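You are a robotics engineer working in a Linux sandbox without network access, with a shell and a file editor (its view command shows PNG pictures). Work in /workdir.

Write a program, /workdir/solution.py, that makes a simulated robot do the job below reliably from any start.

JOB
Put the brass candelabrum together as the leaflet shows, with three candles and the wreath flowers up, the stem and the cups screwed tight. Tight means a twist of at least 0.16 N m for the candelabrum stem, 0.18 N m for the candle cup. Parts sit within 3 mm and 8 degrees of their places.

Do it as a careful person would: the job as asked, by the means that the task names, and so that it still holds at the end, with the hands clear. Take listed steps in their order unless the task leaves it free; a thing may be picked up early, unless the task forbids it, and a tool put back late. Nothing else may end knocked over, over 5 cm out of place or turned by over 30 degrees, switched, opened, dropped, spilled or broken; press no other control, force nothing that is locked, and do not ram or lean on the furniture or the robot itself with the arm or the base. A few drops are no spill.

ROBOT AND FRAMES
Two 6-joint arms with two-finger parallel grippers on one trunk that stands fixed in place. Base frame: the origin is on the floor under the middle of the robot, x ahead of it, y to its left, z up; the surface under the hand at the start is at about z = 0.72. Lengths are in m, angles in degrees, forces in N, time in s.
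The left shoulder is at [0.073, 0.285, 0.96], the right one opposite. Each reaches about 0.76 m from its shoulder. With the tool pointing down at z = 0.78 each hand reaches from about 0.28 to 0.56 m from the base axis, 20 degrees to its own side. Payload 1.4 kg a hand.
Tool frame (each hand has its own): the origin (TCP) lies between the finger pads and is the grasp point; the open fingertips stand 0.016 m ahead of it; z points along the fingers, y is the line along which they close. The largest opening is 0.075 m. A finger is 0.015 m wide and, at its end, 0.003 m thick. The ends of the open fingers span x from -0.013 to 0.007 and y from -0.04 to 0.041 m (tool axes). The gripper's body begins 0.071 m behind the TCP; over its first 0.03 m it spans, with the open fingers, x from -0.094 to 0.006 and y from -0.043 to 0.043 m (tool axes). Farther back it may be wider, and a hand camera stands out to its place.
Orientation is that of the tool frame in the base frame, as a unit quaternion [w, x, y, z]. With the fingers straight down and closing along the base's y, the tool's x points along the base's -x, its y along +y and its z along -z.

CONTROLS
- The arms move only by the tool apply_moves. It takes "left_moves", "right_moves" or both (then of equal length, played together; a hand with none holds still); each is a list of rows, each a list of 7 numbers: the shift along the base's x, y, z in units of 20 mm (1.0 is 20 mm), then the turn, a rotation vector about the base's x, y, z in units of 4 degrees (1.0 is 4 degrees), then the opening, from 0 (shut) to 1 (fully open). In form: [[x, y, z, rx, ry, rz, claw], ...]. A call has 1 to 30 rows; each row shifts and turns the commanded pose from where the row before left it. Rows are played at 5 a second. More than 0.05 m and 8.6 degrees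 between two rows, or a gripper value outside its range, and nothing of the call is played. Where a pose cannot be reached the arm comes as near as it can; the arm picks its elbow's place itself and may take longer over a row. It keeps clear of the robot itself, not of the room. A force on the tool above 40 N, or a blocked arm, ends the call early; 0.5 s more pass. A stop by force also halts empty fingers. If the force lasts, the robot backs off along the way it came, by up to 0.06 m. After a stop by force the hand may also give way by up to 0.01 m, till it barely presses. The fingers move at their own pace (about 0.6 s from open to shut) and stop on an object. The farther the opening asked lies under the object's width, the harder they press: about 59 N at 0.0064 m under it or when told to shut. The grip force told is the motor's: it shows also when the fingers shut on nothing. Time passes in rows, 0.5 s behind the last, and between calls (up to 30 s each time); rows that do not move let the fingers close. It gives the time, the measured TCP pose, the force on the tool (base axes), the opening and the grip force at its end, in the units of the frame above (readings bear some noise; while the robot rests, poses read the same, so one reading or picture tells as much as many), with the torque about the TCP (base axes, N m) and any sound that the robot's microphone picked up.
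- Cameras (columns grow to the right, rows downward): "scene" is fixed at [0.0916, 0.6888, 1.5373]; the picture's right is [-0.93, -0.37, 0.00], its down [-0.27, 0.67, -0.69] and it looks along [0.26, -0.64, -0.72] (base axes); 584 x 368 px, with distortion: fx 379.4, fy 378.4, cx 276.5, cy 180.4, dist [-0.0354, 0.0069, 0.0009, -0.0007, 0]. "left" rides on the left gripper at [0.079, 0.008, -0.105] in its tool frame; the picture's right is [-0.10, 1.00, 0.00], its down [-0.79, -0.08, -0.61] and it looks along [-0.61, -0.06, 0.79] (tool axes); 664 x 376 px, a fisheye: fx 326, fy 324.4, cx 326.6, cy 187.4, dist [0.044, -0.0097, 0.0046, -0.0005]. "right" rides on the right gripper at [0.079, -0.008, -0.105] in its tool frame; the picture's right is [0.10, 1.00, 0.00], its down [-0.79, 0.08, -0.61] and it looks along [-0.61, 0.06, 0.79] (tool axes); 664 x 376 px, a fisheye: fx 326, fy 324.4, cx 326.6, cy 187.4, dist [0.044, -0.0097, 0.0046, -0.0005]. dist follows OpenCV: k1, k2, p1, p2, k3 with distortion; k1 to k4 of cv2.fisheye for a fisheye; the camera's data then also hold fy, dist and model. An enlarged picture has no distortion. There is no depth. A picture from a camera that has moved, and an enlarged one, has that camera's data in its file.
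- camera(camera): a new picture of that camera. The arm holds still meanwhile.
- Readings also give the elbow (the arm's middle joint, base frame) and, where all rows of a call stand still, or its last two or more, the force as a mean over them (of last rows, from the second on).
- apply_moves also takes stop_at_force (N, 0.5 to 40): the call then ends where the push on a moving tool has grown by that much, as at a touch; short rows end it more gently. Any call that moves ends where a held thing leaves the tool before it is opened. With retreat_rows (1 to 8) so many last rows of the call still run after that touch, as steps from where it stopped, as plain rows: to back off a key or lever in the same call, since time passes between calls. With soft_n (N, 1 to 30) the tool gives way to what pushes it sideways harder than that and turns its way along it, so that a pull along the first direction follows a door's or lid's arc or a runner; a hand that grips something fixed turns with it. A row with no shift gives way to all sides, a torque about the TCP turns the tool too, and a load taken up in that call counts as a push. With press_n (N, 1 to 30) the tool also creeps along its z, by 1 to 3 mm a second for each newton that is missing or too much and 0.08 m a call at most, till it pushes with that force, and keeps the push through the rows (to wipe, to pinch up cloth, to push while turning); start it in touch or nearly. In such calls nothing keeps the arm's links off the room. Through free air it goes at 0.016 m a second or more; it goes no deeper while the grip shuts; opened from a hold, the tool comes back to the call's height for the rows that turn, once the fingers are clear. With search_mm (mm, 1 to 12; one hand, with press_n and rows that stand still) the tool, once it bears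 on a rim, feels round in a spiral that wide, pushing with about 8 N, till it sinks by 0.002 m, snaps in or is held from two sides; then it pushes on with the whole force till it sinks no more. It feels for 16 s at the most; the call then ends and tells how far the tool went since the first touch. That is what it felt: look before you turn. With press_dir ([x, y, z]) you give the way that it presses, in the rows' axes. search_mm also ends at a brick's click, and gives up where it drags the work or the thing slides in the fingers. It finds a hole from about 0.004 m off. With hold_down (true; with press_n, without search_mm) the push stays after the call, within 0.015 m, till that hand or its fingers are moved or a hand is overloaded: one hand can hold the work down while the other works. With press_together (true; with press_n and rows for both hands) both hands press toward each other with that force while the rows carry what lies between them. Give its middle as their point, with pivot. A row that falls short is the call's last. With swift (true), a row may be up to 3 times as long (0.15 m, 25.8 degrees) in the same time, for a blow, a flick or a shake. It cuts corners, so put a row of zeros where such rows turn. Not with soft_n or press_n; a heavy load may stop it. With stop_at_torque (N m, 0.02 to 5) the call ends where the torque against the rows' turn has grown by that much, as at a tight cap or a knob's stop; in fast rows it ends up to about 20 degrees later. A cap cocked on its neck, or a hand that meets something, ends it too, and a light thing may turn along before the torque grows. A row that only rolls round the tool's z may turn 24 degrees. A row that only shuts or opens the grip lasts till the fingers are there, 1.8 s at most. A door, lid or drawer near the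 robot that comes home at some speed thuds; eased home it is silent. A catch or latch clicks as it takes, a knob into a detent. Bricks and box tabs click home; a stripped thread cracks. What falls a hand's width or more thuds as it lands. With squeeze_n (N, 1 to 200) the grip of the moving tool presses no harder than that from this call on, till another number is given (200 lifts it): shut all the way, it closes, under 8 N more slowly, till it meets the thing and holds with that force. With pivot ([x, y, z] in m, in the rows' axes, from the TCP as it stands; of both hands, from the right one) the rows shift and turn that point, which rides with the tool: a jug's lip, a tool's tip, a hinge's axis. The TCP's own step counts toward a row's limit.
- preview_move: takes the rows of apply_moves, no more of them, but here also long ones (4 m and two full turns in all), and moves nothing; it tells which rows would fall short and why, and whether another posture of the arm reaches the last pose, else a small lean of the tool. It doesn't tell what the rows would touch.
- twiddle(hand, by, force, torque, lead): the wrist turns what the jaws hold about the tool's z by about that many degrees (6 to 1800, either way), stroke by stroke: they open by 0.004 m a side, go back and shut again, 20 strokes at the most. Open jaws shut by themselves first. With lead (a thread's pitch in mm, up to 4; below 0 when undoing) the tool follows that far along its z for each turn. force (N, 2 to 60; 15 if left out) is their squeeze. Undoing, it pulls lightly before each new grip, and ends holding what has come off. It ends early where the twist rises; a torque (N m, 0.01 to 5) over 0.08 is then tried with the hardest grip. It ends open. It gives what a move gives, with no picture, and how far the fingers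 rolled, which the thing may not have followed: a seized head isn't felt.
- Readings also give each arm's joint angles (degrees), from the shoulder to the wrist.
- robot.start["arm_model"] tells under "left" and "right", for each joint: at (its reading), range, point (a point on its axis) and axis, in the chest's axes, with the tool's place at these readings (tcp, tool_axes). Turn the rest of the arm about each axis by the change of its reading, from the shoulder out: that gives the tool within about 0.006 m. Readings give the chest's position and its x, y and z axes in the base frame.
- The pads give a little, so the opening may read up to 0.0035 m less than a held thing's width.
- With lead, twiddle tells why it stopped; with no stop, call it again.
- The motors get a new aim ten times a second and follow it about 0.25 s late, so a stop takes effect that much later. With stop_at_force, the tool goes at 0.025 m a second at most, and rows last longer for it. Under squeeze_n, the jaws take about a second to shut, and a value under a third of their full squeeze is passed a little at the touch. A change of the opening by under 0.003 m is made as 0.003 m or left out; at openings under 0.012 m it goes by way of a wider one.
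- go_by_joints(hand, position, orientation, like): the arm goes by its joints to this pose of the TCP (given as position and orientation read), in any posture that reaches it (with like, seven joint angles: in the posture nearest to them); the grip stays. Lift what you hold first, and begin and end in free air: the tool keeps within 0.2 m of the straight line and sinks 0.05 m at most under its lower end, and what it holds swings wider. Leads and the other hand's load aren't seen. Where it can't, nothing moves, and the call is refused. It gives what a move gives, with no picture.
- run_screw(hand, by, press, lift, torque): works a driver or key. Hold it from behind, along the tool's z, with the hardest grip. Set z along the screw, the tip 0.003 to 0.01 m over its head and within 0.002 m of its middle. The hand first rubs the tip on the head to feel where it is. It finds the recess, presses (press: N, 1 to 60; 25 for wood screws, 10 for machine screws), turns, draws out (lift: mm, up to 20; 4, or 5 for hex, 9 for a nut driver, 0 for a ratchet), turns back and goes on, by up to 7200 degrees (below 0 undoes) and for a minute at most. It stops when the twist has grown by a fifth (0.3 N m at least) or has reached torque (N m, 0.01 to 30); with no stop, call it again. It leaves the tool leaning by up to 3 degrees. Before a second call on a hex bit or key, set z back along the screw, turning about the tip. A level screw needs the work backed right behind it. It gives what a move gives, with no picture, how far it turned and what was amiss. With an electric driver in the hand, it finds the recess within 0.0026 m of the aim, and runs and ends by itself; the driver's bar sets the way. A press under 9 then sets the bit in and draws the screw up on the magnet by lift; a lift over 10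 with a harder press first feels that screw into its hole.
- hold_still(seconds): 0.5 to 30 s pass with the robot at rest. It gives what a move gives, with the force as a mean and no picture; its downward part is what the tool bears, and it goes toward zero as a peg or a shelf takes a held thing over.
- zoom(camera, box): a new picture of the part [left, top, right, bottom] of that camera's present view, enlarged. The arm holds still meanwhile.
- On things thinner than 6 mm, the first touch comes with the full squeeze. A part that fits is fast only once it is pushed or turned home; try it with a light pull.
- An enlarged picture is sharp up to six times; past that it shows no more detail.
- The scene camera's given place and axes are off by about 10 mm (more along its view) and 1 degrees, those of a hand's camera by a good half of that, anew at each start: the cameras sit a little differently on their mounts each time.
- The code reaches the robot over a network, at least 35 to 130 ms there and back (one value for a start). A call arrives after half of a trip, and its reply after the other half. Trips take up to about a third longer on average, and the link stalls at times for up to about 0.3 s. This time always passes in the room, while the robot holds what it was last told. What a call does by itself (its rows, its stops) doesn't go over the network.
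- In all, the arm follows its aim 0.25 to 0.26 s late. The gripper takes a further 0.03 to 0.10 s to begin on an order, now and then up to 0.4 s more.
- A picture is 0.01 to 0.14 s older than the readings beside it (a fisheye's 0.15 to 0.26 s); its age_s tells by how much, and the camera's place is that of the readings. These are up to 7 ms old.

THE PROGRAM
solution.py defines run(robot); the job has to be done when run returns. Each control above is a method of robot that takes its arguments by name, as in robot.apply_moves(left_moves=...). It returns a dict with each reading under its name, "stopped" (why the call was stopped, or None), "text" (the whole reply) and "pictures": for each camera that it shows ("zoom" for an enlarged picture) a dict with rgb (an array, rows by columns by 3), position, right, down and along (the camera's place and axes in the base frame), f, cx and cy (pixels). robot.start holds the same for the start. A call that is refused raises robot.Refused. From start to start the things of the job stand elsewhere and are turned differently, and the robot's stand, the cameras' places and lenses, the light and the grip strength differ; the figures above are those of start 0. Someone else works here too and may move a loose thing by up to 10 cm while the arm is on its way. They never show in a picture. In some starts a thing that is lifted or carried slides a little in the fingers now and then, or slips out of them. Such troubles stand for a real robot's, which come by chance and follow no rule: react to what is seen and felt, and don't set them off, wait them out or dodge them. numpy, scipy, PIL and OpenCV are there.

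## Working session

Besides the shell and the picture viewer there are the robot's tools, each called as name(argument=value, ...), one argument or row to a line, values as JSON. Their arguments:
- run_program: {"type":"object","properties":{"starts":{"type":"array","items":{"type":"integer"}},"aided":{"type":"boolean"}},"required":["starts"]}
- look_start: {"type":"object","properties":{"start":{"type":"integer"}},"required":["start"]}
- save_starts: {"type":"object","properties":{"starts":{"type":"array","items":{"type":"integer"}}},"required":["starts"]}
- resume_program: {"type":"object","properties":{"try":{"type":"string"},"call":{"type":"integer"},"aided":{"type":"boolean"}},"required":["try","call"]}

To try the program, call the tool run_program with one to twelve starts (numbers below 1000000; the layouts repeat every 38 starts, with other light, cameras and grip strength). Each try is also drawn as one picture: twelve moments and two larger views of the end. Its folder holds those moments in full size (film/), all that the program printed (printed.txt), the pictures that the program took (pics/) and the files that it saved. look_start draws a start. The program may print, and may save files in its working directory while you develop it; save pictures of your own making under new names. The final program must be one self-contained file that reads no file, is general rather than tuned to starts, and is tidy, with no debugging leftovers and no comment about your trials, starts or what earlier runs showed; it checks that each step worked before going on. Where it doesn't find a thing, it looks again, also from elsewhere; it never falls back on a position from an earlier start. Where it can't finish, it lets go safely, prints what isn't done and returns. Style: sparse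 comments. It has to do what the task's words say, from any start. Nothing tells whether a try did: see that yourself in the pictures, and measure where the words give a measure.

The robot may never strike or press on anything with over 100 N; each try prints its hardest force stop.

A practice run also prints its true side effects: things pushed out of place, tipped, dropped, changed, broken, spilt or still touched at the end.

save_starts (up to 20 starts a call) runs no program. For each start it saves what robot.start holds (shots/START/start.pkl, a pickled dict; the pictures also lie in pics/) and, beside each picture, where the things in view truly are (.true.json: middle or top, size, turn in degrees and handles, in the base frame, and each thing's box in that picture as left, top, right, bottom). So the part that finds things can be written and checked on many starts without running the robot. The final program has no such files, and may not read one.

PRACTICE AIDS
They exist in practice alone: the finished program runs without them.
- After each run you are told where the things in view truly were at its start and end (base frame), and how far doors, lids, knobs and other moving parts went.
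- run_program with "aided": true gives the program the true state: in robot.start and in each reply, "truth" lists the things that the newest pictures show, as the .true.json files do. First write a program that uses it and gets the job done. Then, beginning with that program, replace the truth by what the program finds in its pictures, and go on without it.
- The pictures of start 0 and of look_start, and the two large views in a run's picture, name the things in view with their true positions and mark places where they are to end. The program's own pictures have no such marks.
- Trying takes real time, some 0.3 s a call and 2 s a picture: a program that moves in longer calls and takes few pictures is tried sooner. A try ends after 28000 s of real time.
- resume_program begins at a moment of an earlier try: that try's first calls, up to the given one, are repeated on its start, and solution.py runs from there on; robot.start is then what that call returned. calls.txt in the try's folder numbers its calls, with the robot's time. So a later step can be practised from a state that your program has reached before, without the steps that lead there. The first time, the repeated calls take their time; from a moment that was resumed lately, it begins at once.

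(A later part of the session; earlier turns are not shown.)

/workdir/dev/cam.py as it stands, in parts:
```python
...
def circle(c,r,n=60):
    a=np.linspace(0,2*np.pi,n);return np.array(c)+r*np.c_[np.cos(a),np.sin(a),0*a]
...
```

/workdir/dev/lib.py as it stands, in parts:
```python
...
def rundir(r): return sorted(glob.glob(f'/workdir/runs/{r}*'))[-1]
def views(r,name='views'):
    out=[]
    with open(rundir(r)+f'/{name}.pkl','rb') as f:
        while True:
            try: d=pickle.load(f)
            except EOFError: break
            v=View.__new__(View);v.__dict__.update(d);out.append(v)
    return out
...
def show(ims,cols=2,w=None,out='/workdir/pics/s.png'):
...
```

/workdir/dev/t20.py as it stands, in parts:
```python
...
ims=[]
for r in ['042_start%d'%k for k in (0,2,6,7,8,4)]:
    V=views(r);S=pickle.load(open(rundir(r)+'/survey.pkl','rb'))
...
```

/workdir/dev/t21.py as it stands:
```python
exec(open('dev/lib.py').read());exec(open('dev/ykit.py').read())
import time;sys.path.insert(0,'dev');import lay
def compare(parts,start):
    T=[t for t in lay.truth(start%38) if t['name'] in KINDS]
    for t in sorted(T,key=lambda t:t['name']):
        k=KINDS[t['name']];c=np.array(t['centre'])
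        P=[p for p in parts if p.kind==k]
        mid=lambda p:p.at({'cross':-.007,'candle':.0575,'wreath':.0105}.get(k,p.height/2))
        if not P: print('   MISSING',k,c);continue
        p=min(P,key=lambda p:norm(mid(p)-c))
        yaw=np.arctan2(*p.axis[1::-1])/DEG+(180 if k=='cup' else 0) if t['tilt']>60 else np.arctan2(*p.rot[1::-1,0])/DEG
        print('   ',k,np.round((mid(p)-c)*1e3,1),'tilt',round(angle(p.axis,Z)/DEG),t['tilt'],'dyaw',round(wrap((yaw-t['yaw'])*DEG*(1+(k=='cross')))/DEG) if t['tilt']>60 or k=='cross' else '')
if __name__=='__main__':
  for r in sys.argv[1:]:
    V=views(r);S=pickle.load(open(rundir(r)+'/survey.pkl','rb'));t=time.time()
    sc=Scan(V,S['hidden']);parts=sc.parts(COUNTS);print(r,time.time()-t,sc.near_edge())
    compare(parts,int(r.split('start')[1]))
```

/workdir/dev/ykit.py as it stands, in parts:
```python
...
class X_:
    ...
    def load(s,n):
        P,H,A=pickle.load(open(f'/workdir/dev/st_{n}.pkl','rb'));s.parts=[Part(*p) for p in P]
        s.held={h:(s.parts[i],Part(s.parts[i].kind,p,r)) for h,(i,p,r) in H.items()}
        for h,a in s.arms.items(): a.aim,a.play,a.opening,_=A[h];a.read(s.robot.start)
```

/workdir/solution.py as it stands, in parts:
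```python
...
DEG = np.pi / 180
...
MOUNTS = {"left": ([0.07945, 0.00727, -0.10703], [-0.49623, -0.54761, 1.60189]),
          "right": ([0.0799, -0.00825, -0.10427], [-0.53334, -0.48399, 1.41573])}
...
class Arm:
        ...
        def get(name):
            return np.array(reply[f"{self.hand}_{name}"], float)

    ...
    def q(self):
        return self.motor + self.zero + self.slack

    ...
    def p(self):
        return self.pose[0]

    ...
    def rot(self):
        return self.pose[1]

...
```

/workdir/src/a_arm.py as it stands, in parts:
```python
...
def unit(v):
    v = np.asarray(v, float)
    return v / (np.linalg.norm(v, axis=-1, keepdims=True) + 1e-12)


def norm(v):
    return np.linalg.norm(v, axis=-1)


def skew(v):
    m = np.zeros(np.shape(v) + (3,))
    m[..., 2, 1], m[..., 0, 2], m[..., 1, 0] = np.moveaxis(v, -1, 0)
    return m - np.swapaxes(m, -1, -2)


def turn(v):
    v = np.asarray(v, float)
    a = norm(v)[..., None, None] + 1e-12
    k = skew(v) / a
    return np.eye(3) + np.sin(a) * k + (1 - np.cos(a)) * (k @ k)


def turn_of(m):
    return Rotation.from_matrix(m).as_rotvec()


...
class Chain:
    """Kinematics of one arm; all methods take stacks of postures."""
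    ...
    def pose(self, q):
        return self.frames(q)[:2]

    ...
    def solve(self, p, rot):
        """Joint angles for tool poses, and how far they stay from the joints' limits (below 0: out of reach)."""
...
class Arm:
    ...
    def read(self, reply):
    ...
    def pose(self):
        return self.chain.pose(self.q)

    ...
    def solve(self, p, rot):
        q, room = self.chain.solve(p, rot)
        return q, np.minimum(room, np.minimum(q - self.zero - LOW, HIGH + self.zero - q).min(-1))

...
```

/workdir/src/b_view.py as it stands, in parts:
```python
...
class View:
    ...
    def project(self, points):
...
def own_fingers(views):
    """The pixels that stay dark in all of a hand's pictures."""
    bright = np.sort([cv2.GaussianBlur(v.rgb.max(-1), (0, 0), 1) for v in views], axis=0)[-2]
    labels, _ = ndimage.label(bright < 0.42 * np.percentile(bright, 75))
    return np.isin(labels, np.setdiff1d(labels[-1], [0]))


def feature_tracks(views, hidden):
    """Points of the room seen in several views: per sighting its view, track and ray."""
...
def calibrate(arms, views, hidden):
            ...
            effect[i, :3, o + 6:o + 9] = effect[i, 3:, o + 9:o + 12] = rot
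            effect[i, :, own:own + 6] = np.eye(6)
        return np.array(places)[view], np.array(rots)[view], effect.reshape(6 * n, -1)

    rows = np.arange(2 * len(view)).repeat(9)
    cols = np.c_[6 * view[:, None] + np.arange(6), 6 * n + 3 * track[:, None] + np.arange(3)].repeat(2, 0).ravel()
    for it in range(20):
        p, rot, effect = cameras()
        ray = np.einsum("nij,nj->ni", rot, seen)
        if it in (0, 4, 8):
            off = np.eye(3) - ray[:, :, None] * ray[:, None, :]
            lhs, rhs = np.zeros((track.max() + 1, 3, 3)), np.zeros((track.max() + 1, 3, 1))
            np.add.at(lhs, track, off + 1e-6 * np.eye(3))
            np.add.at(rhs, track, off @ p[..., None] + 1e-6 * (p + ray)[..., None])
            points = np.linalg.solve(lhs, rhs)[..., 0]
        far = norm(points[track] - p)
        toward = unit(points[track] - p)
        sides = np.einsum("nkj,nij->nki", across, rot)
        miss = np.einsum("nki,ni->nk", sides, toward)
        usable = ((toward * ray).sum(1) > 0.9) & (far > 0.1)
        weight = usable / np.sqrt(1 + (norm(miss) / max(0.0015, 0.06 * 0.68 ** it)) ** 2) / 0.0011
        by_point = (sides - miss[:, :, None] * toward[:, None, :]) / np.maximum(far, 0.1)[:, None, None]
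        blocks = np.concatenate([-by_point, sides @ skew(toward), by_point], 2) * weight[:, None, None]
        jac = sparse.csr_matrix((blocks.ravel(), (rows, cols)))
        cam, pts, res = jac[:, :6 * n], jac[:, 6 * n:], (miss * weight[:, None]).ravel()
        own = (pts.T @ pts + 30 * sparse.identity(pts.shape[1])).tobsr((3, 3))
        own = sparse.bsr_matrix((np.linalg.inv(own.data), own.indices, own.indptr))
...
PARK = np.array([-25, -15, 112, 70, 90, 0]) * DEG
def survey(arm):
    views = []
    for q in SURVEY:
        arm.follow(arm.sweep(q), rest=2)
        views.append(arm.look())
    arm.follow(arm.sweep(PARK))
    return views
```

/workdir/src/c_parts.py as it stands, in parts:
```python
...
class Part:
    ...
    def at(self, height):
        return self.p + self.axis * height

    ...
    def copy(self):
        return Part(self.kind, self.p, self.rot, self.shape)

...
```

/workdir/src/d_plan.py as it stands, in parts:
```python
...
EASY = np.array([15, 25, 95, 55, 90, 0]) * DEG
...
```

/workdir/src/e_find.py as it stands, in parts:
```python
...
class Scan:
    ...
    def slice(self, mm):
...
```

```bash
cd /workdir && head -qn1 runs/042_start*/log.txt; python3 dev/t21.py 042_start0 042_start2 042_start6 | grep -v "check\|guess"
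```

```text
[60] calibration 3762 4291 0.15436198690705144 [[0.47, -0.26, 0.0, -1.34, 2.73, -0.44], [-0.04, -0.21, -0.01, -2.89, -2.89, -4.42]]
[60] calibration 3248 3701 0.14305210031271268 [[-1.62, -0.38, 0.07, 2.47, -4.01, 1.48], [0.84, -0.96, 0.83, 0.68, 1.79, -1.36]]
[60] calibration 4122 4571 0.14632619221580448 [[0.05, -0.23, 0.77, 1.08, -1.07, 0.85], [-0.96, -0.03, 0.39, 2.5, -1.53, 1.92]]
[60] calibration 4617 5083 0.1496876240814225 [[-0.02, 0.23, 0.03, -0.42, 3.21, -3.44], [1.23, 0.09, -0.04, -2.76, -0.11, -3.14]]
[60] calibration 3739 4147 0.14479160527720633 [[-2.48, 0.06, 0.52, 3.5, -1.02, -2.91], [1.67, -0.17, -0.23, -0.73, -0.88, 3.98]]
[60] calibration 3645 4048 0.15317061537343923 [[-0.63, -0.2, 0.56, 2.23, 0.23, -1.36], [0.65, -0.01, -0.34, 1.85, -0.46, -0.15]]
042_start0 11.307502269744873 [np.float64(0.3420000000000002), np.float64(0.17600000000000005)]
    wreath [3.7 4.9 0.2] tilt 0 0 dyaw 
    foot [ 6.7  6.1 -4. ] tilt 0 0 dyaw 
    stem [ 5.8  4.9 -0.2] tilt 90 90 dyaw 1
    cup [ 8.5  4.7 -2.8] tilt 90 90 dyaw 1
    cup [ 6.1  5.1 -1. ] tilt 90 90 dyaw 1
    cup [ 8.   3.1 -0.2] tilt 90 90 dyaw 0
    cross [2.1 5.4 2. ] tilt 0 0 dyaw 0
    pan [7.5 2.9 5.9] tilt 174 0 dyaw 
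    pan [7.6 4.5 5. ] tilt 174 0 dyaw 
    pan [9.2 1.  3.4] tilt 154 22 dyaw 
    candle [8.8 6.  2.6] tilt 0 0 dyaw 
    candle [9.4 6.2 2.6] tilt 0 0 dyaw 
    candle [10.3  5.9  1.8] tilt 0 0 dyaw 
042_start2 10.986131191253662 [np.float64(0.15600000000000003), np.float64(0.16000000000000003)]
    wreath [-11.7  -3.    2. ] tilt 0 0 dyaw 
    foot [-10.2  -2.8   2.1] tilt 0 0 dyaw 
    stem [-12.8  -2.3   1.9] tilt 90 90 dyaw 0
    cup [-8.  -0.4  1.3] tilt 90 90 dyaw 0
    cup [-8.7 -1.3  1.7] tilt 90 90 dyaw 0
    cup [-9.8 -0.6  1.7] tilt 90 90 dyaw 0
    cross [-12.8  -2.2   4.8] tilt 0 0 dyaw 0
    pan [-11.1  -1.5  -1.8] tilt 10 0 dyaw 
    pan [-10.1  -2.5  10.7] tilt 173 0 dyaw 
    pan [-7.2 -2.1  2.8] tilt 3 0 dyaw 
    candle [ -5.7 -74.8   7.6] tilt 0 0 dyaw 
    candle [-7.7  0.2  7.6] tilt 0 0 dyaw 
    candle [-6.8  0.1  7.1] tilt 0 0 dyaw 
042_start6 10.68264389038086 [np.float64(0.2300000000000001), np.float64(0.21600000000000008)]
    wreath [-1.  12.  -5.4] tilt 0 0 dyaw 
    foot [ 2.5 10.8 -7.3] tilt 0 0 dyaw 
    stem [-3.  13.4 -7.2] tilt 90 90 dyaw 0
    cup [ 0.  10.6 -7.2] tilt 90 90 dyaw 0
    cup [ 9.5  3.9 -4.6] tilt 90 90 dyaw 0
    cup [-166.   218.6   -7.2] tilt 90 90 dyaw -79
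    cross [-4.2 12.9 -1.7] tilt 0 0 dyaw 1
    pan [ 5.5  6.  -5.6] tilt 4 0 dyaw 
    pan [ 2.3  7.1 -1.3] tilt 176 0 dyaw 
    pan [ 9.   5.7 -5.6] tilt 5 0 dyaw 
    candle [ 7.1  7.  -1.3] tilt 0 0 dyaw 
    candle [ 8.1  7.6 -0.7] tilt 0 0 dyaw 
    candle [ 9.6  8.1 -0.3] tilt 0 0 dyaw 
```

```bash
cd /workdir && ls dev; cat runs/042_start6/printed.txt | head; head -5 runs/042_start6/calls.txt; ls runs/042_start6/pics | head -5; cat runs/042_start6/pics/$(ls runs/042_start6/pics | grep json | head -1); python3 - <<'E'
import pickle,numpy as np
for s in (0,1,2,4,6):
    d=pickle.load(open(f'/workdir/shots/{s}/start.pkl','rb'))
    print(s,d['chest position'],d['chest axes'],d['pictures']['left']['f'],d['pictures']['left']['cx'],d['pictures']['left']['cy'],d['pictures']['left']['dist'])
    print({k:v for k,v in d['arm_model']['left'].items()} if s in(0,6) else '')
E
```

```text
__pycache__
ba.py
ba_007_start1.pkl
ba_007_start5.pkl
build.py
cal_0.1489.pkl
cam.py
devkit.py
e1.py
e10.py
e11.py
e12.py
e13.py
e14.py
e15.py
e16.py
e17.py
e18.py
e19.py
e2.py
e20.py
e21.py
e3.py
e4.py
e5.py
e6.py
e7.py
e8.py
e9.py
fit.py
jkit.py
kin.py
kin0.py
last.py
lay.py
lib.py
mv0.py
pba.py
plot.py
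plotlay.py
sheet.py
st_foot.pkl
st_over.pkl
st_screwed.pkl
st_seated.pkl
st_stands.pkl
st_stem.pkl
t1.py
t10.py
t11.py
t12.py
t13.py
t14.py
t2.py
t20.py
t21.py
t3.py
t4.py
t5.py
t6.py
t7.py
t8.py
t9.py
xkit.py
ykit.py
1 3.0 s apply_moves
2 6.0 s apply_moves
3 9.6 s apply_moves
4 9.7 s camera
5 14.1 s apply_moves
000_left.json
000_left.png
000_right.json
000_right.png
000_scene.json
{"position": [0.2854, 0.1593, 1.0433], "right": [0.099, 0.9951, 0.0077], "down": [0.7811, -0.0825, 0.619], "along": [0.6166, -0.0554, -0.7853], "f": 326.0, "cx": 326.6, "cy": 187.4, "fy": 324.4, "dist": [0.044, -0.0097, 0.0046, -0.0005], "model": "fisheye", "age_s": 0.201}0 [-0.0001, -0.0, 0.96] [[1.0, -0.0004, 0.0], [0.0004, 1.0, 0.0], [0.0, 0.0, 1.0]] 326.0 326.6 187.4 [ 0.044  -0.0097  0.0046 -0.0005]
{'at': [47.93, 24.51, 0.0, 75.67, 79.29, 90.46, 47.6], 'range': [[-148.0, 173.0], [-88.0, 118.0], [0.0, 0.0], [2.0, 175.0], [-88.0, 88.0], [2.0, 178.0], [-118.0, 118.0]], 'point': [[0.06, 0.3, -0.0409], [0.0734, 0.2851, 0.0], [0.0734, 0.2851, 0.0], [0.1468, 0.2038, 0.2402], [0.3154, 0.0169, 0.2559], [0.3424, -0.0129, 0.1823], [0.3163, 0.0164, 0.1466]], 'axis': [[0.0, 0.0, -1.0], [0.7424, 0.67, 0.0], [0.0, 0.0, 0.0], [0.7424, 0.67, 0.0], [0.7424, 0.67, 0.0], [0.6699, -0.7424, 0.0091], [-0.0121, 0.0013, 0.9999]], 'slides': [False, False, False, False, False, False, False], 'tcp': [0.2739, 0.0165, 0.0151], 'tool_axes': [[-0.9999, 0.0058, -0.0121], [0.0058, 1.0, -0.0012], [0.0121, -0.0013, -0.9999]]}
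1 [0.0001, -0.0001, 0.9601] [[1.0, -0.0004, 0.0], [0.0004, 1.0, 0.0], [0.0, 0.0, 1.0]] 326.0 326.6 187.4 [ 0.044  -0.0097  0.0046 -0.0005]

2 [0.0002, 0.0001, 0.9601] [[1.0, -0.0004, 0.0], [0.0004, 1.0, 0.0], [0.0, 0.0, 1.0]] 326.0 326.6 187.4 [ 0.044  -0.0097  0.0046 -0.0005]

4 [0.0001, 0.0002, 0.96] [[1.0, -0.0004, 0.0], [0.0004, 1.0, 0.0], [0.0, 0.0, 1.0]] 326.0 326.6 187.4 [ 0.044  -0.0097  0.0046 -0.0005]

6 [0.0001, -0.0002, 0.9602] [[1.0, -0.0004, 0.0], [0.0004, 1.0, 0.0], [0.0, 0.0, 1.0]] 326.0 326.6 187.4 [ 0.044  -0.0097  0.0046 -0.0005]
{'at': [23.11, 23.92, 0.0, 85.2, 70.51, 90.54, 22.94], 'range': [[-148.0, 173.0], [-88.0, 118.0], [0.0, 0.0], [2.0, 175.0], [-88.0, 88.0], [2.0, 178.0], [-118.0, 118.0]], 'point': [[0.06, 0.3, -0.0409], [0.0784, 0.2921, 0.0], [0.0784, 0.2921, 0.0], [0.1768, 0.2501, 0.2413], [0.4078, 0.1515, 0.2178], [0.4446, 0.1359, 0.144], [0.4086, 0.1516, 0.1085]], 'axis': [[0.0, 0.0, -1.0], [0.3925, 0.9198, 0.0], [0.0, 0.0, 0.0], [0.3925, 0.9198, 0.0], [0.3925, 0.9198, 0.0], [0.9197, -0.3925, 0.0065], [-0.0096, -0.0061, 0.9999]], 'slides': [False, False, False, False, False, False, False], 'tcp': [0.3659, 0.1525, -0.023], 'tool_axes': [[-1.0, 0.003, -0.0096], [0.003, 1.0, 0.0062], [0.0096, 0.0061, -0.9999]]}
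```

```bash
cd /workdir && cat > dev/t22.py <<'E'
exec(open('dev/lib.py').read())
# free network: returns camera poses and the reduced information about them
def network(V,hidden):
    view,track,seen=feature_tracks(V,hidden);n=len(V)
    across=unit(np.cross(seen,Y));across=np.stack([across,np.cross(seen,across)],1)
    P=np.array([v.p for v in V]);R=np.array([v.rot for v in V]);x=np.zeros(6*n);spread=np.tile([.01]*3+[.03]*3,n)
    rows=np.arange(2*len(view)).repeat(9)
    cols=np.c_[6*view[:,None]+np.arange(6),6*n+3*track[:,None]+np.arange(3)].repeat(2,0).ravel()
    for it in range(12):
        xx=x.reshape(n,6);p=(P+xx[:,:3])[view];rot=(turn(xx[:,3:])@R)[view]
        ray=np.einsum("nij,nj->ni",rot,seen)
        if it==0:
            off=np.eye(3)-ray[:,:,None]*ray[:,None,:];lhs,rhs=np.zeros((track.max()+1,3,3)),np.zeros((track.max()+1,3,1))
            np.add.at(lhs,track,off+1e-6*np.eye(3));np.add.at(rhs,track,off@p[...,None]+1e-6*(p+ray)[...,None]);points=np.linalg.solve(lhs,rhs)[...,0]
        far=norm(points[track]-p);toward=unit(points[track]-p);sides=np.einsum("nkj,nij->nki",across,rot);miss=np.einsum("nki,ni->nk",sides,toward)
        usable=((toward*ray).sum(1)>.9)&(far>.1)
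        weight=usable/np.sqrt(1+(norm(miss)/.0015)**2)/.0011
        by=(sides-miss[:,:,None]*toward[:,None,:])/np.maximum(far,.1)[:,None,None]
        blocks=np.concatenate([-by,sides@skew(toward),by],2)*weight[:,None,None]
        jac=sparse.csr_matrix((blocks.ravel(),(rows,cols)));cam,pts,res=jac[:,:6*n],jac[:,6*n:],(miss*weight[:,None]).ravel()
        own=(pts.T@pts+30*sparse.identity(pts.shape[1])).tobsr((3,3));own=sparse.bsr_matrix((np.linalg.inv(own.data),own.indices,own.indptr))
        mixed=cam.T@pts;H=(cam.T@cam-mixed@own@mixed.T).toarray();g=cam.T@res-mixed@(own@(pts.T@res))
        step=-np.linalg.solve(H+np.diag(spread**-2),g+x/spread**2);points=points-(own@(pts.T@res+mixed.T@step)).reshape(-1,3);x+=step
    xx=x.reshape(n,6)
    return P+xx[:,:3],turn(xx[:,3:])@R,H,points,(view,track,seen,miss,usable)
if __name__=='__main__':
  for r in ['042_start%d'%k for k in (0,2,4,6,7,8)]:
    V=views(r);S=pickle.load(open(rundir(r)+'/survey.pkl','rb'))
    P,R,H,pts,ob=network(V,S['hidden']);pickle.dump((P,R,H,pts,ob),open(rundir(r)+'/net.pkl','wb'))
    d=np.array([np.r_[(p-v.p)*1e3,turn_of(q@v.rot.T)/DEG] for p,q,v in zip(P,R,V)])
    print(r,'rms mm/deg',np.sqrt((d**2).mean(0)),np.median(norm(ob[3]))*326)
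    for h,c in S['cal'].items(): print('   ',h,(c[1]-MOUNTS[h][0])*1e3,turn_of(c[2]@turn(MOUNTS[h][1]).T)/DEG)
    ray=ob[2];view=ob[0]
    print('    links L-R tracks',len(set(ob[1][view<14])&set(ob[1][view>=14])))
E
python3 dev/t22.py
```

```text
042_start0 rms mm/deg [2.3631 4.4175 2.2445 0.528  0.3877 0.2285] 0.15416685352683662
    left [-0.9404  6.5092 -1.9329] [-0.0429  0.1639 -0.0741]
    right [ 0.9746 -1.5702  4.996 ] [ 0.2356 -0.1723 -0.4251]
    links L-R tracks 375
042_start2 rms mm/deg [2.7959 1.9781 2.1091 0.287  0.471  0.2202] 0.14554423185093648
    left [-11.5359   0.7889  15.4089] [-0.5872  0.0102 -0.1781]
    right [-5.4252  3.3636 -0.025 ] [ 0.0744 -0.0939 -0.1937]
    links L-R tracks 255
042_start4 rms mm/deg [2.7664 2.6667 2.1685 0.3259 0.5332 0.1954] 0.14021960363107938
    left [ 0.8556  1.1657 -1.7315] [-0.3155  0.2061 -0.1071]
    right [ 6.878   5.7764 -2.7907] [-0.0142  0.3268  0.0835]
    links L-R tracks 214
042_start6 rms mm/deg [2.4956 1.5509 5.6761 0.3104 0.6379 0.3379] 0.14368279250185287
    left [ 2.902   3.8743 -4.6639] [0.4759 0.319  0.285 ]
    right [-3.2396  0.0307  6.942 ] [ 0.0954  0.7274 -0.3181]
    links L-R tracks 401
042_start7 rms mm/deg [1.657  2.2034 2.0237 0.3376 0.3832 0.1469] 0.1364081127634481
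    left [ 9.9635 -1.3159 -6.7574] [-0.4689  0.0028  0.3326]
    right [ 3.639   5.1021 -8.8401] [0.2879 0.3605 0.31  ]
    links L-R tracks 321
042_start8 rms mm/deg [3.2668 2.6398 2.4594 0.4242 0.5101 0.2395] 0.15372566641893082
    left [ 8.1285  3.4417 -5.8523] [-0.411  -0.3289  0.0856]
    right [-8.7921 -3.8494  1.1475] [0.0328 0.0398 0.0649]
    links L-R tracks 319
```

```bash
cd /workdir && cat > dev/t23.py <<'E'
exec(open('dev/lib.py').read())
CH={'left':Chain(1),'right':Chain(-1)}
def load(r):
    V=views(r);P,R,H,pts,ob=pickle.load(open(rundir(r)+'/net.pkl','rb'));return V,P,R,H
PRI={'zero':[.03]*6,'eye':[.005]*3+[.008]*3,'flex':np.array([1e-6,.05,.05,.3,.4,1])*DEG,'base':[.005]*3+[.01]*3,'links':[.003]*18,'gain':[.01]*6,'axes':[.005]*18,'play':[.15*DEG]*6,'droop':[.2*DEG]*6}
def model(V,th):
    out=[]
    for h in('left','right'):
        q=np.array([v.bent for v in V if v.hand==h]);c=Chain(1 if h=='left' else -1);t={k:x[h=='right'] for k,x in th.items()}
        w=c.weight(q);way=np.sign(np.diff(np.vstack([PARK,q]),axis=0))
        q=q+t['zero']+t.get('flex',0)*w+t.get('gain',0)*(q-EASY)+t.get('play',0)*way+t.get('droop',0)*np.tanh(w/.05)
        if 'links' in t:
            d=np.cumsum(t['links'].reshape(6,3),0);c.points=c.points+np.vstack([0*X,d[:5]]);c.tcp=c.tcp+d[5]
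        if 'axes' in t: c.axes=unit(c.axes+t['axes'].reshape(6,3))
        p,rot=c.pose(q);e=t['eye'];p=p+rot@(np.array(MOUNTS[h][0])+e[:3]);rot=rot@turn(e[3:])@turn(MOUNTS[h][1])
        if 'base' in t:
            b=t['base'];p=c.points[0]+b[:3]+(p-c.points[0])@turn(b[3:]).T;rot=turn(b[3:])@rot
        out.append((p,rot))
    return np.vstack([o[0] for o in out]),np.vstack([o[1] for o in out])
def solve(D,keys,noise=(3e-4,1e-3)):
    V,P,R,H=D;n=len(V);H=H*4;Se=np.diag(np.tile(np.repeat(noise,3),n)**-2.);Hm=H-H@np.linalg.solve(H+Se,H)
    w,U=np.linalg.eigh((Hm+Hm.T)/2);L=(U*np.sqrt(np.maximum(w,0))).T
    sig=np.concatenate([np.tile(PRI[k],2) for k in keys])
    def un(x):
        x=x*sig;o={};i=0
        for k in keys: m=len(PRI[k]);o[k]=x[i:i+2*m].reshape(2,m);i+=2*m
        return o
    def f(x):
        p,rot=model(V,un(x));return np.r_[L@np.c_[p-P,turn_of(rot@np.swapaxes(R,1,2))].ravel(),x]
    s=optimize.least_squares(f,np.zeros(len(sig)),diff_step=1e-4,max_nfev=15)
    J=s.jac.T@s.jac
    return un(s.x),2*s.cost,2*s.cost+np.linalg.slogdet(J)[1],un(np.sqrt(np.diag(np.linalg.inv(J))))
if __name__=='__main__':
  RUNS=['042_start%d'%k for k in (0,2,4,6,7,8)];D=[load(r) for r in RUNS]
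  for extra in [[],['flex'],['base'],['links'],['gain'],['axes'],['play'],['droop']]:
    o=[solve(d,['zero','eye']+extra) for d in D];print(extra,'chi2',[round(k[1]) for k in o],'evidence',[round(k[2]) for k in o])
E
python3 dev/t23.py
```

```text
Traceback (most recent call last):
  File "/workdir/dev/t23.py", line 36, in <module>
    o=[solve(d,['zero','eye']+extra) for d in D];print(extra,'chi2',[round(k[1]) for k in o],'evidence',[round(k[2]) for k in o])
       ~~~~~^^^^^^^^^^^^^^^^^^^^^^^^
  File "/workdir/dev/t23.py", line 30, in solve
    s=optimize.least_squares(f,np.zeros(len(sig)),diff_step=1e-4,max_nfev=15)
  File "/workdir/dev/t23.py", line 29, in f
    p,rot=model(V,un(x));return np.r_[L@np.c_[p-P,turn_of(rot@np.swapaxes(R,1,2))].ravel(),x]
          ~~~~~^^^^^^^^^
  File "/workdir/dev/t23.py", line 11, in model
    q=q+t['zero']+t.get('flex',0)*w+t.get('gain',0)*(q-EASY)+t.get('play',0)*way+t.get('droop',0)*np.tanh(w/.05)
      ~^~~~~~~~~~
ValueError: operands could not be broadcast together with shapes (14,6) (0,2,6) 
```

```bash
cd /workdir && sed -i "s/x\[h=='right'\]/x[int(h=='right')]/" dev/t23.py && python3 dev/t23.py
```

```text
[] chi2 [2005, 1373, 1537, 3938, 1272, 1740] evidence [2161, 1527, 1694, 4095, 1429, 1894]
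['flex'] chi2 [1834, 1281, 1454, 3878, 1174, 1701] evidence [2010, 1455, 1631, 4055, 1352, 1876]
['base'] chi2 [1957, 1204, 1217, 3445, 1040, 1583] evidence [2140, 1384, 1401, 3630, 1225, 1763]
['links'] chi2 [1814, 1116, 1324, 3257, 1075, 1538] evidence [2027, 1326, 1539, 3472, 1290, 1748]
['gain'] chi2 [1838, 1221, 1353, 3750, 1135, 1643] evidence [2050, 1430, 1567, 3964, 1350, 1853]
['axes'] chi2 [1897, 1233, 1337, 3719, 1057, 1474] evidence [2112, 1443, 1553, 3935, 1274, 1686]
['play'] chi2 [1956, 1275, 1493, 3651, 1168, 1644] evidence [2167, 1483, 1704, 3862, 1380, 1853]
['droop'] chi2 [1940, 1342, 1512, 3900, 1199, 1714] evidence [2117, 1517, 1690, 4077, 1377, 1889]
```

```bash
cd /workdir && cat > dev/t24.py <<'E'
__name__='x'
exec(open('dev/t23.py').read())
RUNS=['042_start%d'%k for k in (0,2,4,6,7,8)];D=[load(r) for r in RUNS]
for noise in [(3e-4,1e-3),(1e-3,1e-3),(3e-4,4e-3),(1e-3,4e-3),(2e-3,4e-3),(2e-3,8e-3)]:
    o=[solve(d,['zero','eye'],noise) for d in D];print(noise,[round(k[1]) for k in o])
for d in (D[3],D[2]):
    V,P,R,H=d;th,*_=solve(d,['zero','eye'],(1e-3,4e-3));p,rot=model(V,th)
    r=np.c_[p-P,turn_of(rot@np.swapaxes(R,1,2))].ravel();H=H*4;Se=np.diag(np.tile(np.repeat((1e-3,4e-3),3),len(V))**-2.)
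    e=-np.linalg.solve(H+Se,H@r).reshape(-1,6)
    print(th['zero']/DEG,th['eye'])
    for v,k in zip(V,e): print(v.hand[0],np.round(k[:3]@v.rot*1e3,1),np.round(k[3:]@v.rot/DEG,2),np.round(v.bent/DEG))
E
python3 dev/t24.py
```

```text
(0.0003, 0.001) [2005, 1373, 1537, 3938, 1272, 1740]
(0.001, 0.001) [1404, 754, 1018, 1914, 831, 1173]
(0.0003, 0.004) [1509, 911, 1130, 3187, 812, 1108]
(0.001, 0.004) [568, 309, 392, 913, 288, 408]
(0.002, 0.004) [332, 182, 229, 429, 179, 247]
(0.002, 0.008) [211, 121, 136, 302, 115, 152]
[[ 0.0121 -0.8018  0.8493 -0.4167  3.3483 -3.2345]
 [ 1.7639 -0.0334 -0.017  -2.5624 -0.0969 -2.8085]] [[ 0.0014  0.0036 -0.0004  0.0121  0.0042  0.0029]
 [-0.0041 -0.0002  0.0077 -0.0021  0.0153 -0.0033]]
l [-4.2  5.3 -4.2] [0.81 0.35 0.25] [ 46.   4. 109.  66.  89.  47.]
l [0.8 0.5 0.4] [-0.18  0.08  0.15] [12. 21. 99. 39. 63. 96.]
l [-0.1  2.6 -2.4] [ 0.    0.25 -0.03] [-41.   8. 119.  46.  60.  88.]
l [ 0.9  0.9 -0.5] [ 0.09  0.19 -0.07] [-18.  39.  66.  85.  83.  34.]
l [ 1.   1.2 -1.2] [ 0.53 -0.05 -0.07] [ 15.  34.  70.  75.  92. -18.]
l [ 1.8 -0.1 -0.7] [ 0.16 -0.03 -0.05] [ 16.  32.  65.  82.  96. -70.]
l [2.3 0.6 0.2] [ 0.08 -0.4   0.12] [ 50.  22.  95.  34. 115. -95.]
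l [ 3.1 -0.2 -0.1] [-0.14 -0.47  0.12] [ 42.  32.  92.  41. 120. -95.]
l [ 1.6  1.5 -2. ] [ 0.07 -0.49  0.07] [  9.  11. 122.  33. 125. -94.]
l [ 0.9  0.7 -0.1] [-0.06 -0.07 -0.08] [ -6.  30.  94.  68. 125. -94.]
l [ 0.4  0.3 -0.3] [ 0.06 -0.06 -0.1 ] [ -4.  29.  77.  70. 117. -94.]
l [-1.1 -0.8 -0.5] [ 0.07  0.07 -0.1 ] [-19.  31.  72.  71. 104. -83.]
l [-0.9 -0.4 -1.4] [ 0.14 -0.15 -0.08] [-18.  23.  87.  51. 109. -92.]
l [ -6.1 -11.9  12.7] [-1.59  0.6  -0.22] [ -8. -13. 129.  61. 104.  -2.]
r [ 3.4  3.3 -1.2] [ 0.25  0.01 -0.02] [ 45.   3. 109.  66.  90.  46.]
r [ 0.7 -0.5 -0.2] [ 0.13 -0.08 -0.15] [12. 21. 99. 39. 64. 96.]
r [-3.7  0.3 -0.5] [-0.35  0.09  0.1 ] [-41.   8. 118.  46.  60.  88.]
r [-1.3 -0.8  0.3] [-0.12 -0.03 -0.05] [-18.  38.  68.  85.  83.  35.]
r [1.2 0.3 0.4] [-0.11 -0.35  0.09] [ 15.  35.  70.  76.  92. -18.]
r [-1.2  0.2 -0.8] [-0.18 -0.37  0.22] [ 16.  32.  64.  82.  95. -70.]
r [-0.7 -1.5  1.1] [ 0.08 -0.15 -0.21] [ 50.  23.  96.  34. 115. -94.]
r [-0.5 -1.6  1.3] [-0.02 -0.3  -0.23] [ 42.  32.  91.  42. 120. -95.]
r [1.5 0.9 0.2] [-0.07  0.01  0.21] [  8.  11. 122.  32. 124. -94.]
r [2.5 0.3 0.1] [-0.19 -0.15  0.17] [ -6.  30.  94.  68. 125. -95.]
r [ 1.8 -0.2 -1.5] [-0.04 -0.04  0.15] [ -4.  29.  77.  70. 117. -94.]
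r [-2.8  0.9  0.5] [ 0.45  0.58 -0.18] [-19.  31.  72.  71. 104. -83.]
r [-2.5 -0.3  0.8] [ 0.32  0.78 -0.19] [-18.  23.  86.  52. 109. -92.]
r [ 1.6 -1.5 -0.1] [0.07 0.07 0.09] [ -8. -13. 129.  61. 104.  -2.]
[[-0.2736 -0.4283  0.8378  1.1239 -1.3423  0.6461]
 [-0.9548 -0.2762  1.0429  1.7306 -1.4527  1.9155]] [[ 0.001   0.0013 -0.0025 -0.0067  0.0036 -0.0012]
 [ 0.0068  0.0062 -0.006   0.0023  0.0074  0.0003]]
l [-1.1  1.5 -1.8] [ 0.08  0.04 -0.11] [ 46.   4. 110.  66.  89.  46.]
l [ 1.1  0.1 -1. ] [ 0.09 -0.09  0.09] [12. 22. 98. 39. 64. 96.]
l [-1.2 -0.   1.1] [-0.04  0.25  0.02] [-41.   8. 119.  46.  60.  88.]
l [ 1.1 -0.4  1.3] [-0.1  -0.09  0.04] [-18.  38.  68.  85.  83.  34.]
l [-0.2 -1.  -0.7] [-0.08 -0.05  0.01] [ 15.  34.  70.  75.  92. -18.]
l [-1.  -0.5 -0. ] [0.03 0.02 0.15] [ 16.  32.  65.  82.  96. -70.]
l [-1.  -0.3 -1.7] [-0.27  0.16 -0.15] [ 50.  22.  95.  34. 115. -95.]
l [-0.5 -0.5 -1.3] [-0.26  0.05  0.12] [ 42.  32.  92.  41. 120. -95.]
l [-0.3 -0.4  0.1] [0.05 0.06 0.08] [  8.  11. 122.  33. 124. -94.]
l [ 0.8  0.4 -0.2] [ 0.28 -0.06  0.08] [ -6.  30.  94.  68. 125. -95.]
l [-0.1 -0.5  0.8] [ 0.08 -0.03 -0.02] [ -4.  29.  78.  70. 117. -94.]
l [0.8 1.8 1.2] [ 0.24 -0.16 -0.09] [-19.  32.  72.  71. 104. -83.]
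l [ 0.4 -0.1  1.1] [ 0.02 -0.08 -0.1 ] [-18.  22.  88.  51. 109. -92.]
l [1.3 0.  1.1] [-0.06  0.06 -0.06] [ -8. -12. 129.  61. 104.  -2.]
r [-2.5  0.8 -1.2] [ 0.08  0.05 -0.32] [ 46.   4. 109.  65.  89.  47.]
r [ 1.  -0.7 -1.9] [-0.05 -0.15  0.15] [12. 22. 98. 39. 63. 95.]
r [ 1.  -1.   0.9] [ 0.44  0.09 -0.09] [-41.   8. 119.  46.  60.  88.]
r [ 0.2 -3.   1.1] [-0.51  0.03 -0.02] [-18.  38.  68.  85.  83.  34.]
r [-0.5  0.1 -0.4] [0.08 0.16 0.04] [ 15.  35.  70.  75.  92. -18.]
r [-0.9 -4.8 -2.5] [-0.49  0.07  0.64] [ 16.  32.  64.  82.  96. -70.]
r [-2.9 -0.1 -0.5] [ 0.01  0.61 -0.05] [ 50.  22.  95.  34. 115. -95.]
r [ 5.1  3.6 -1. ] [ 1.07 -0.26 -0.  ] [ 42.  32.  91.  41. 120. -95.]
r [0.5 0.8 2.1] [ 0.38 -0.53 -0.12] [  8.  11. 122.  33. 124. -94.]
r [-1.2  0.3 -0.6] [0.19 0.19 0.07] [ -6.  30.  95.  67. 125. -94.]
r [-0.6 -0.1 -0.1] [-0.15  0.2  -0.04] [ -4.  29.  77.  70. 117. -94.]
r [ 2.1 -0.1  1.3] [-0.61 -0.3  -0.04] [-19.  31.  72.  71. 104. -83.]
r [ 1.2 -0.2  1.3] [-0.46 -0.28  0.12] [-18.  23.  87.  51. 109. -92.]
r [-2.3  4.2  1.3] [ 0.13  0.09 -0.37] [ -8. -13. 129.  61. 104.  -2.]
```

```bash
cd /workdir && ls runs/009_start1 runs/007* | head -40; cat > dev/t25.py <<'E'
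__name__='x'
exec(open('dev/t22.py').read());exec(open('dev/t23.py').read())
V=views('009');print(len(V),[k for k in V[0].__dict__])
V=[v for v in V if v.k is not None];V=sorted(V,key=lambda v:v.hand)
hid={h:own_fingers([v for v in V if v.hand==h]) for h in('left','right')}
print([v.hand[0] for v in V])
P,R,H,pts,ob=network(V,hid)
for noise in [(3e-4,1e-3),(1e-3,4e-3)]: print(solve((V,P,R,H),['zero','eye'],noise)[1])
E
python3 dev/t25.py
```

```text
runs/007_start1:
cal.pkl
calls.txt
film
film.png
log.txt
pics
printed.txt
solution.py

runs/007_start5:
cal.pkl
calls.txt
film
film.png
log.txt
pics
printed.txt
solution.py

runs/009_start1:
calls.txt
film
film.png
log.txt
pics
printed.txt
solution.py
views.pkl
42 ['rgb', 'size', 'f', 'centre', 'k', 'hand', 'bent', 'gap', 'tcp', 'tool', 'p', 'rot', 'tag']
['l', 'l', 'l', 'l', 'l', 'l', 'l', 'l', 'l', 'l', 'l', 'l', 'l', 'l', 'l', 'l', 'l', 'l', 'l', 'l', 'l', 'l', 'r', 'r', 'r', 'r', 'r', 'r', 'r', 'r', 'r', 'r', 'r', 'r', 'r', 'r']
1420.4943854558758
335.0794357846504
```

```bash
cd /workdir && cat > dev/t26.py <<'E'
__name__='x'
exec(open('dev/t23.py').read())
r='042_start6'
V=views(r);P,R,H,pts,(view,track,seen,miss,usable)=pickle.load(open(rundir(r)+'/net.pkl','rb'))
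cnt=np.bincount(track)
ims=[]
for i in (0,13,14,25,3,8):
    v=V[i];im=v.rgb.copy();k=view==i
    uv=v.project(v.p+seen[k]@v.rot.T)
    for u,m,c,t in zip(uv,norm(miss[k]),cnt[track[k]],track[k]):
        cv2.circle(im,tuple(np.round(u).astype(int)),2 if c==2 else 4,(255,0,0) if m>.003 else (0,255,0) if c>2 else (0,0,255),1)
    ims.append(im)
show(ims,2);print(np.bincount(view))
E
python3 dev/t26.py
```

```text
[184 132 276 360 409 287 167 142 395 146 417 282 290  16 119  22 168  97 129  23 294 131 142  94  51 138 103  69]
```

View /workdir/pics/s.png

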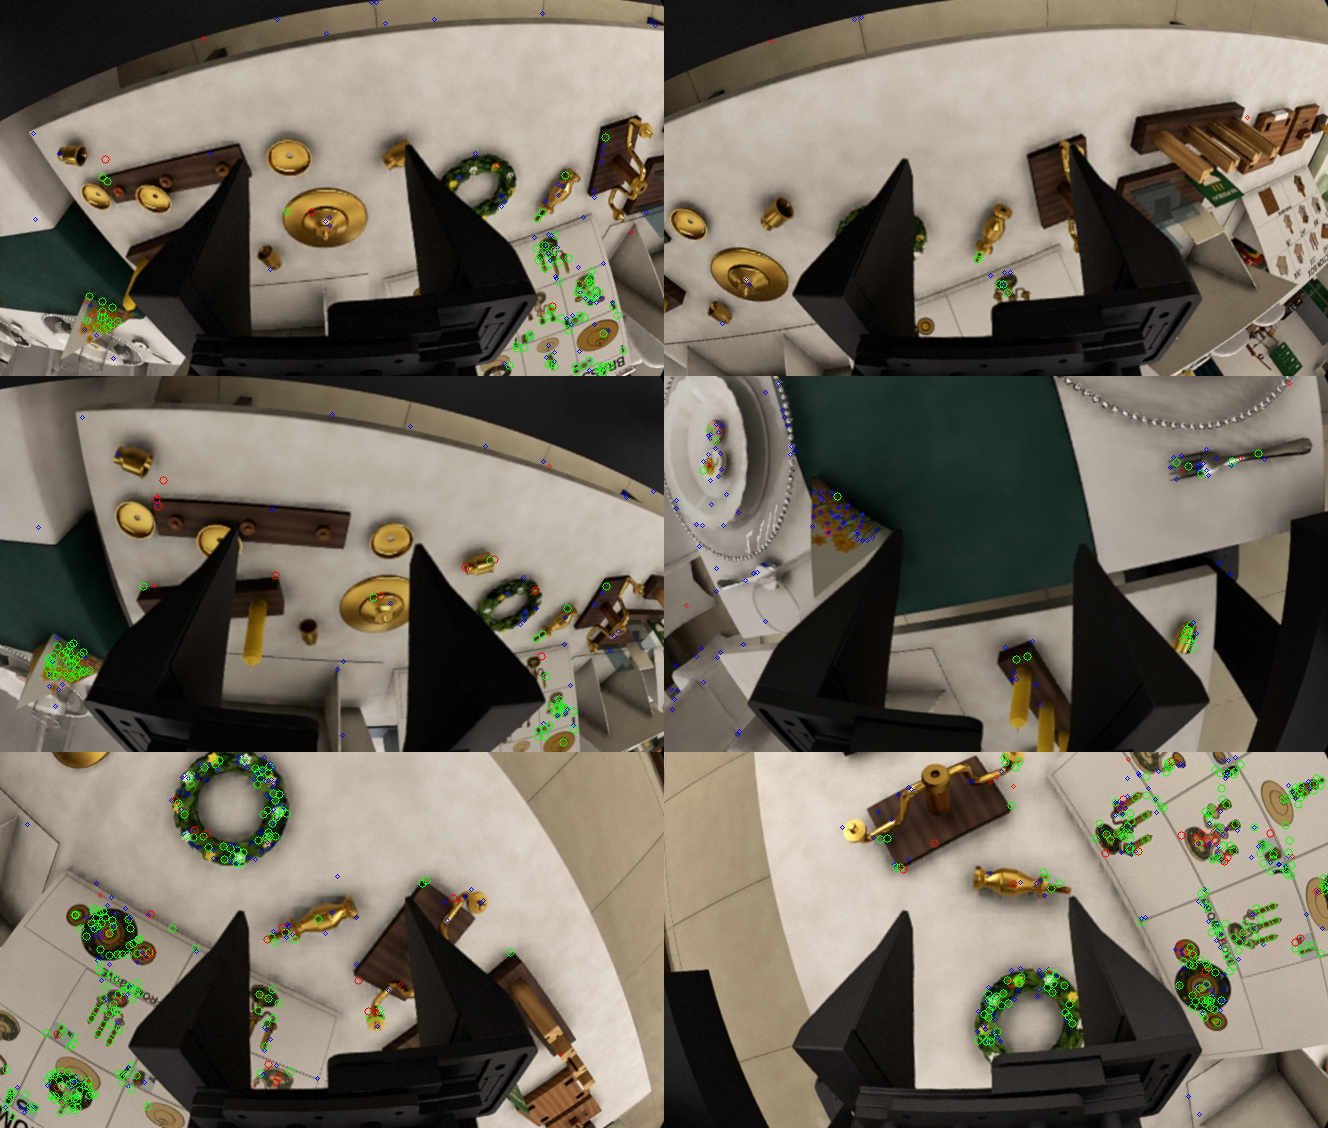

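```bash
cd /workdir && cat > dev/t27.py <<'E'
exec(open('dev/lib.py').read())
ims=[]
for r in ['042_start%d'%k for k in (0,2,4,6,7,8)]:
    V=views(r);S=pickle.load(open(rundir(r)+'/survey.pkl','rb'))
    for h in('left','right'):
        W=[v for v in V if v.hand==h];m=np.percentile([v.rgb.max(-1) for v in W],80,axis=0)
        # tips: topmost dark pixel on each half
        dark=S['hidden'][h];out=[]
        for sl,s in((slice(150,330),-1),(slice(330,520),1)):
            rows=np.flatnonzero(dark[:,sl].any(1));t=np.array([sl.start+np.flatnonzero(dark[rows[0]+1,sl]).mean(),rows[0]])
            tip=np.array([.0005,s*.0385,.013]);v=W[0]
            c=v.project(v.tcp+v.tool@tip)
            p,rot=v.p,v.rot;v.p,v.rot=v.tcp+v.tool@MOUNTS[h][0],v.tool@turn(MOUNTS[h][1]);n=v.project(v.tcp+v.tool@tip);v.p,v.rot=p,rot
            out.append(f'seen {t.round(1)} cal {(t-c).round(1)} nom {(t-n).round(1)}')
        print(r[4:],h[0],' | '.join(out),W[0].gap)
E
python3 dev/t27.py
```

```text
start0 l seen [227.5 157. ] cal [ -2.5 -11. ] nom [-15.7 -12.9] | seen [401. 142.] cal [  2.8 -12. ] nom [-12.6 -14.1] 0.075
start0 r seen [239. 154.] cal [ -1.6 -13.4] nom [-0.6 -6.5] | seen [421.5 171. ] cal [  4.4 -11.9] nom [ 9.2 -3.3] 0.075
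start2 l seen [220. 157.] cal [ -3.3 -12.2] nom [-23.2 -12.9] | seen [420. 138.] cal [  1.5 -14.5] nom [  6.4 -18.1] 0.075
start2 r seen [230. 137.] cal [ -1.2 -11.6] nom [ -9.6 -23.5] | seen [412.5 153. ] cal [  4.7 -10.5] nom [  0.2 -21.3] 0.075
start4 l seen [238. 161.] cal [-2.3 -9.9] nom [-5.2 -8.9] | seen [410.5 146. ] cal [  2.1 -11. ] nom [ -3.1 -10.1] 0.075
start4 r seen [229.5 161. ] cal [-0.1 -9.7] nom [-10.1   0.5] | seen [400.5 175. ] cal [ 4.8 -8.4] nom [-11.8   0.7] 0.075
start6 l seen [240. 159.] cal [ -2.3 -12.4] nom [ -3.2 -10.9] | seen [408.5 145. ] cal [  2.3 -13.1] nom [ -5.1 -11.1] 0.075
start6 r seen [233. 152.] cal [ -1.7 -14.7] nom [-6.6 -8.5] | seen [418.5 168. ] cal [  2.1 -14.1] nom [ 6.2 -6.3] 0.075
start7 l seen [251.5 168. ] cal [ -0.9 -11.3] nom [ 8.3 -1.9] | seen [414. 155.] cal [  3.1 -10.3] nom [ 0.4 -1.1] 0.0749
start7 r seen [234. 148.] cal [ -1.7 -10.2] nom [ -5.6 -12.5] | seen [401.5 160. ] cal [  3.  -10.9] nom [-10.8 -14.3] 0.0749
start8 l seen [237.5 167. ] cal [-3.7 -9.2] nom [-5.7 -2.9] | seen [403. 151.] cal [  1.9 -11.3] nom [-10.6  -5.1] 0.075
start8 r seen [246. 133.] cal [ -1.2 -12.4] nom [  6.4 -27.5] | seen [429. 149.] cal [  2.7 -11.5] nom [ 16.7 -25.3] 0.075
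```

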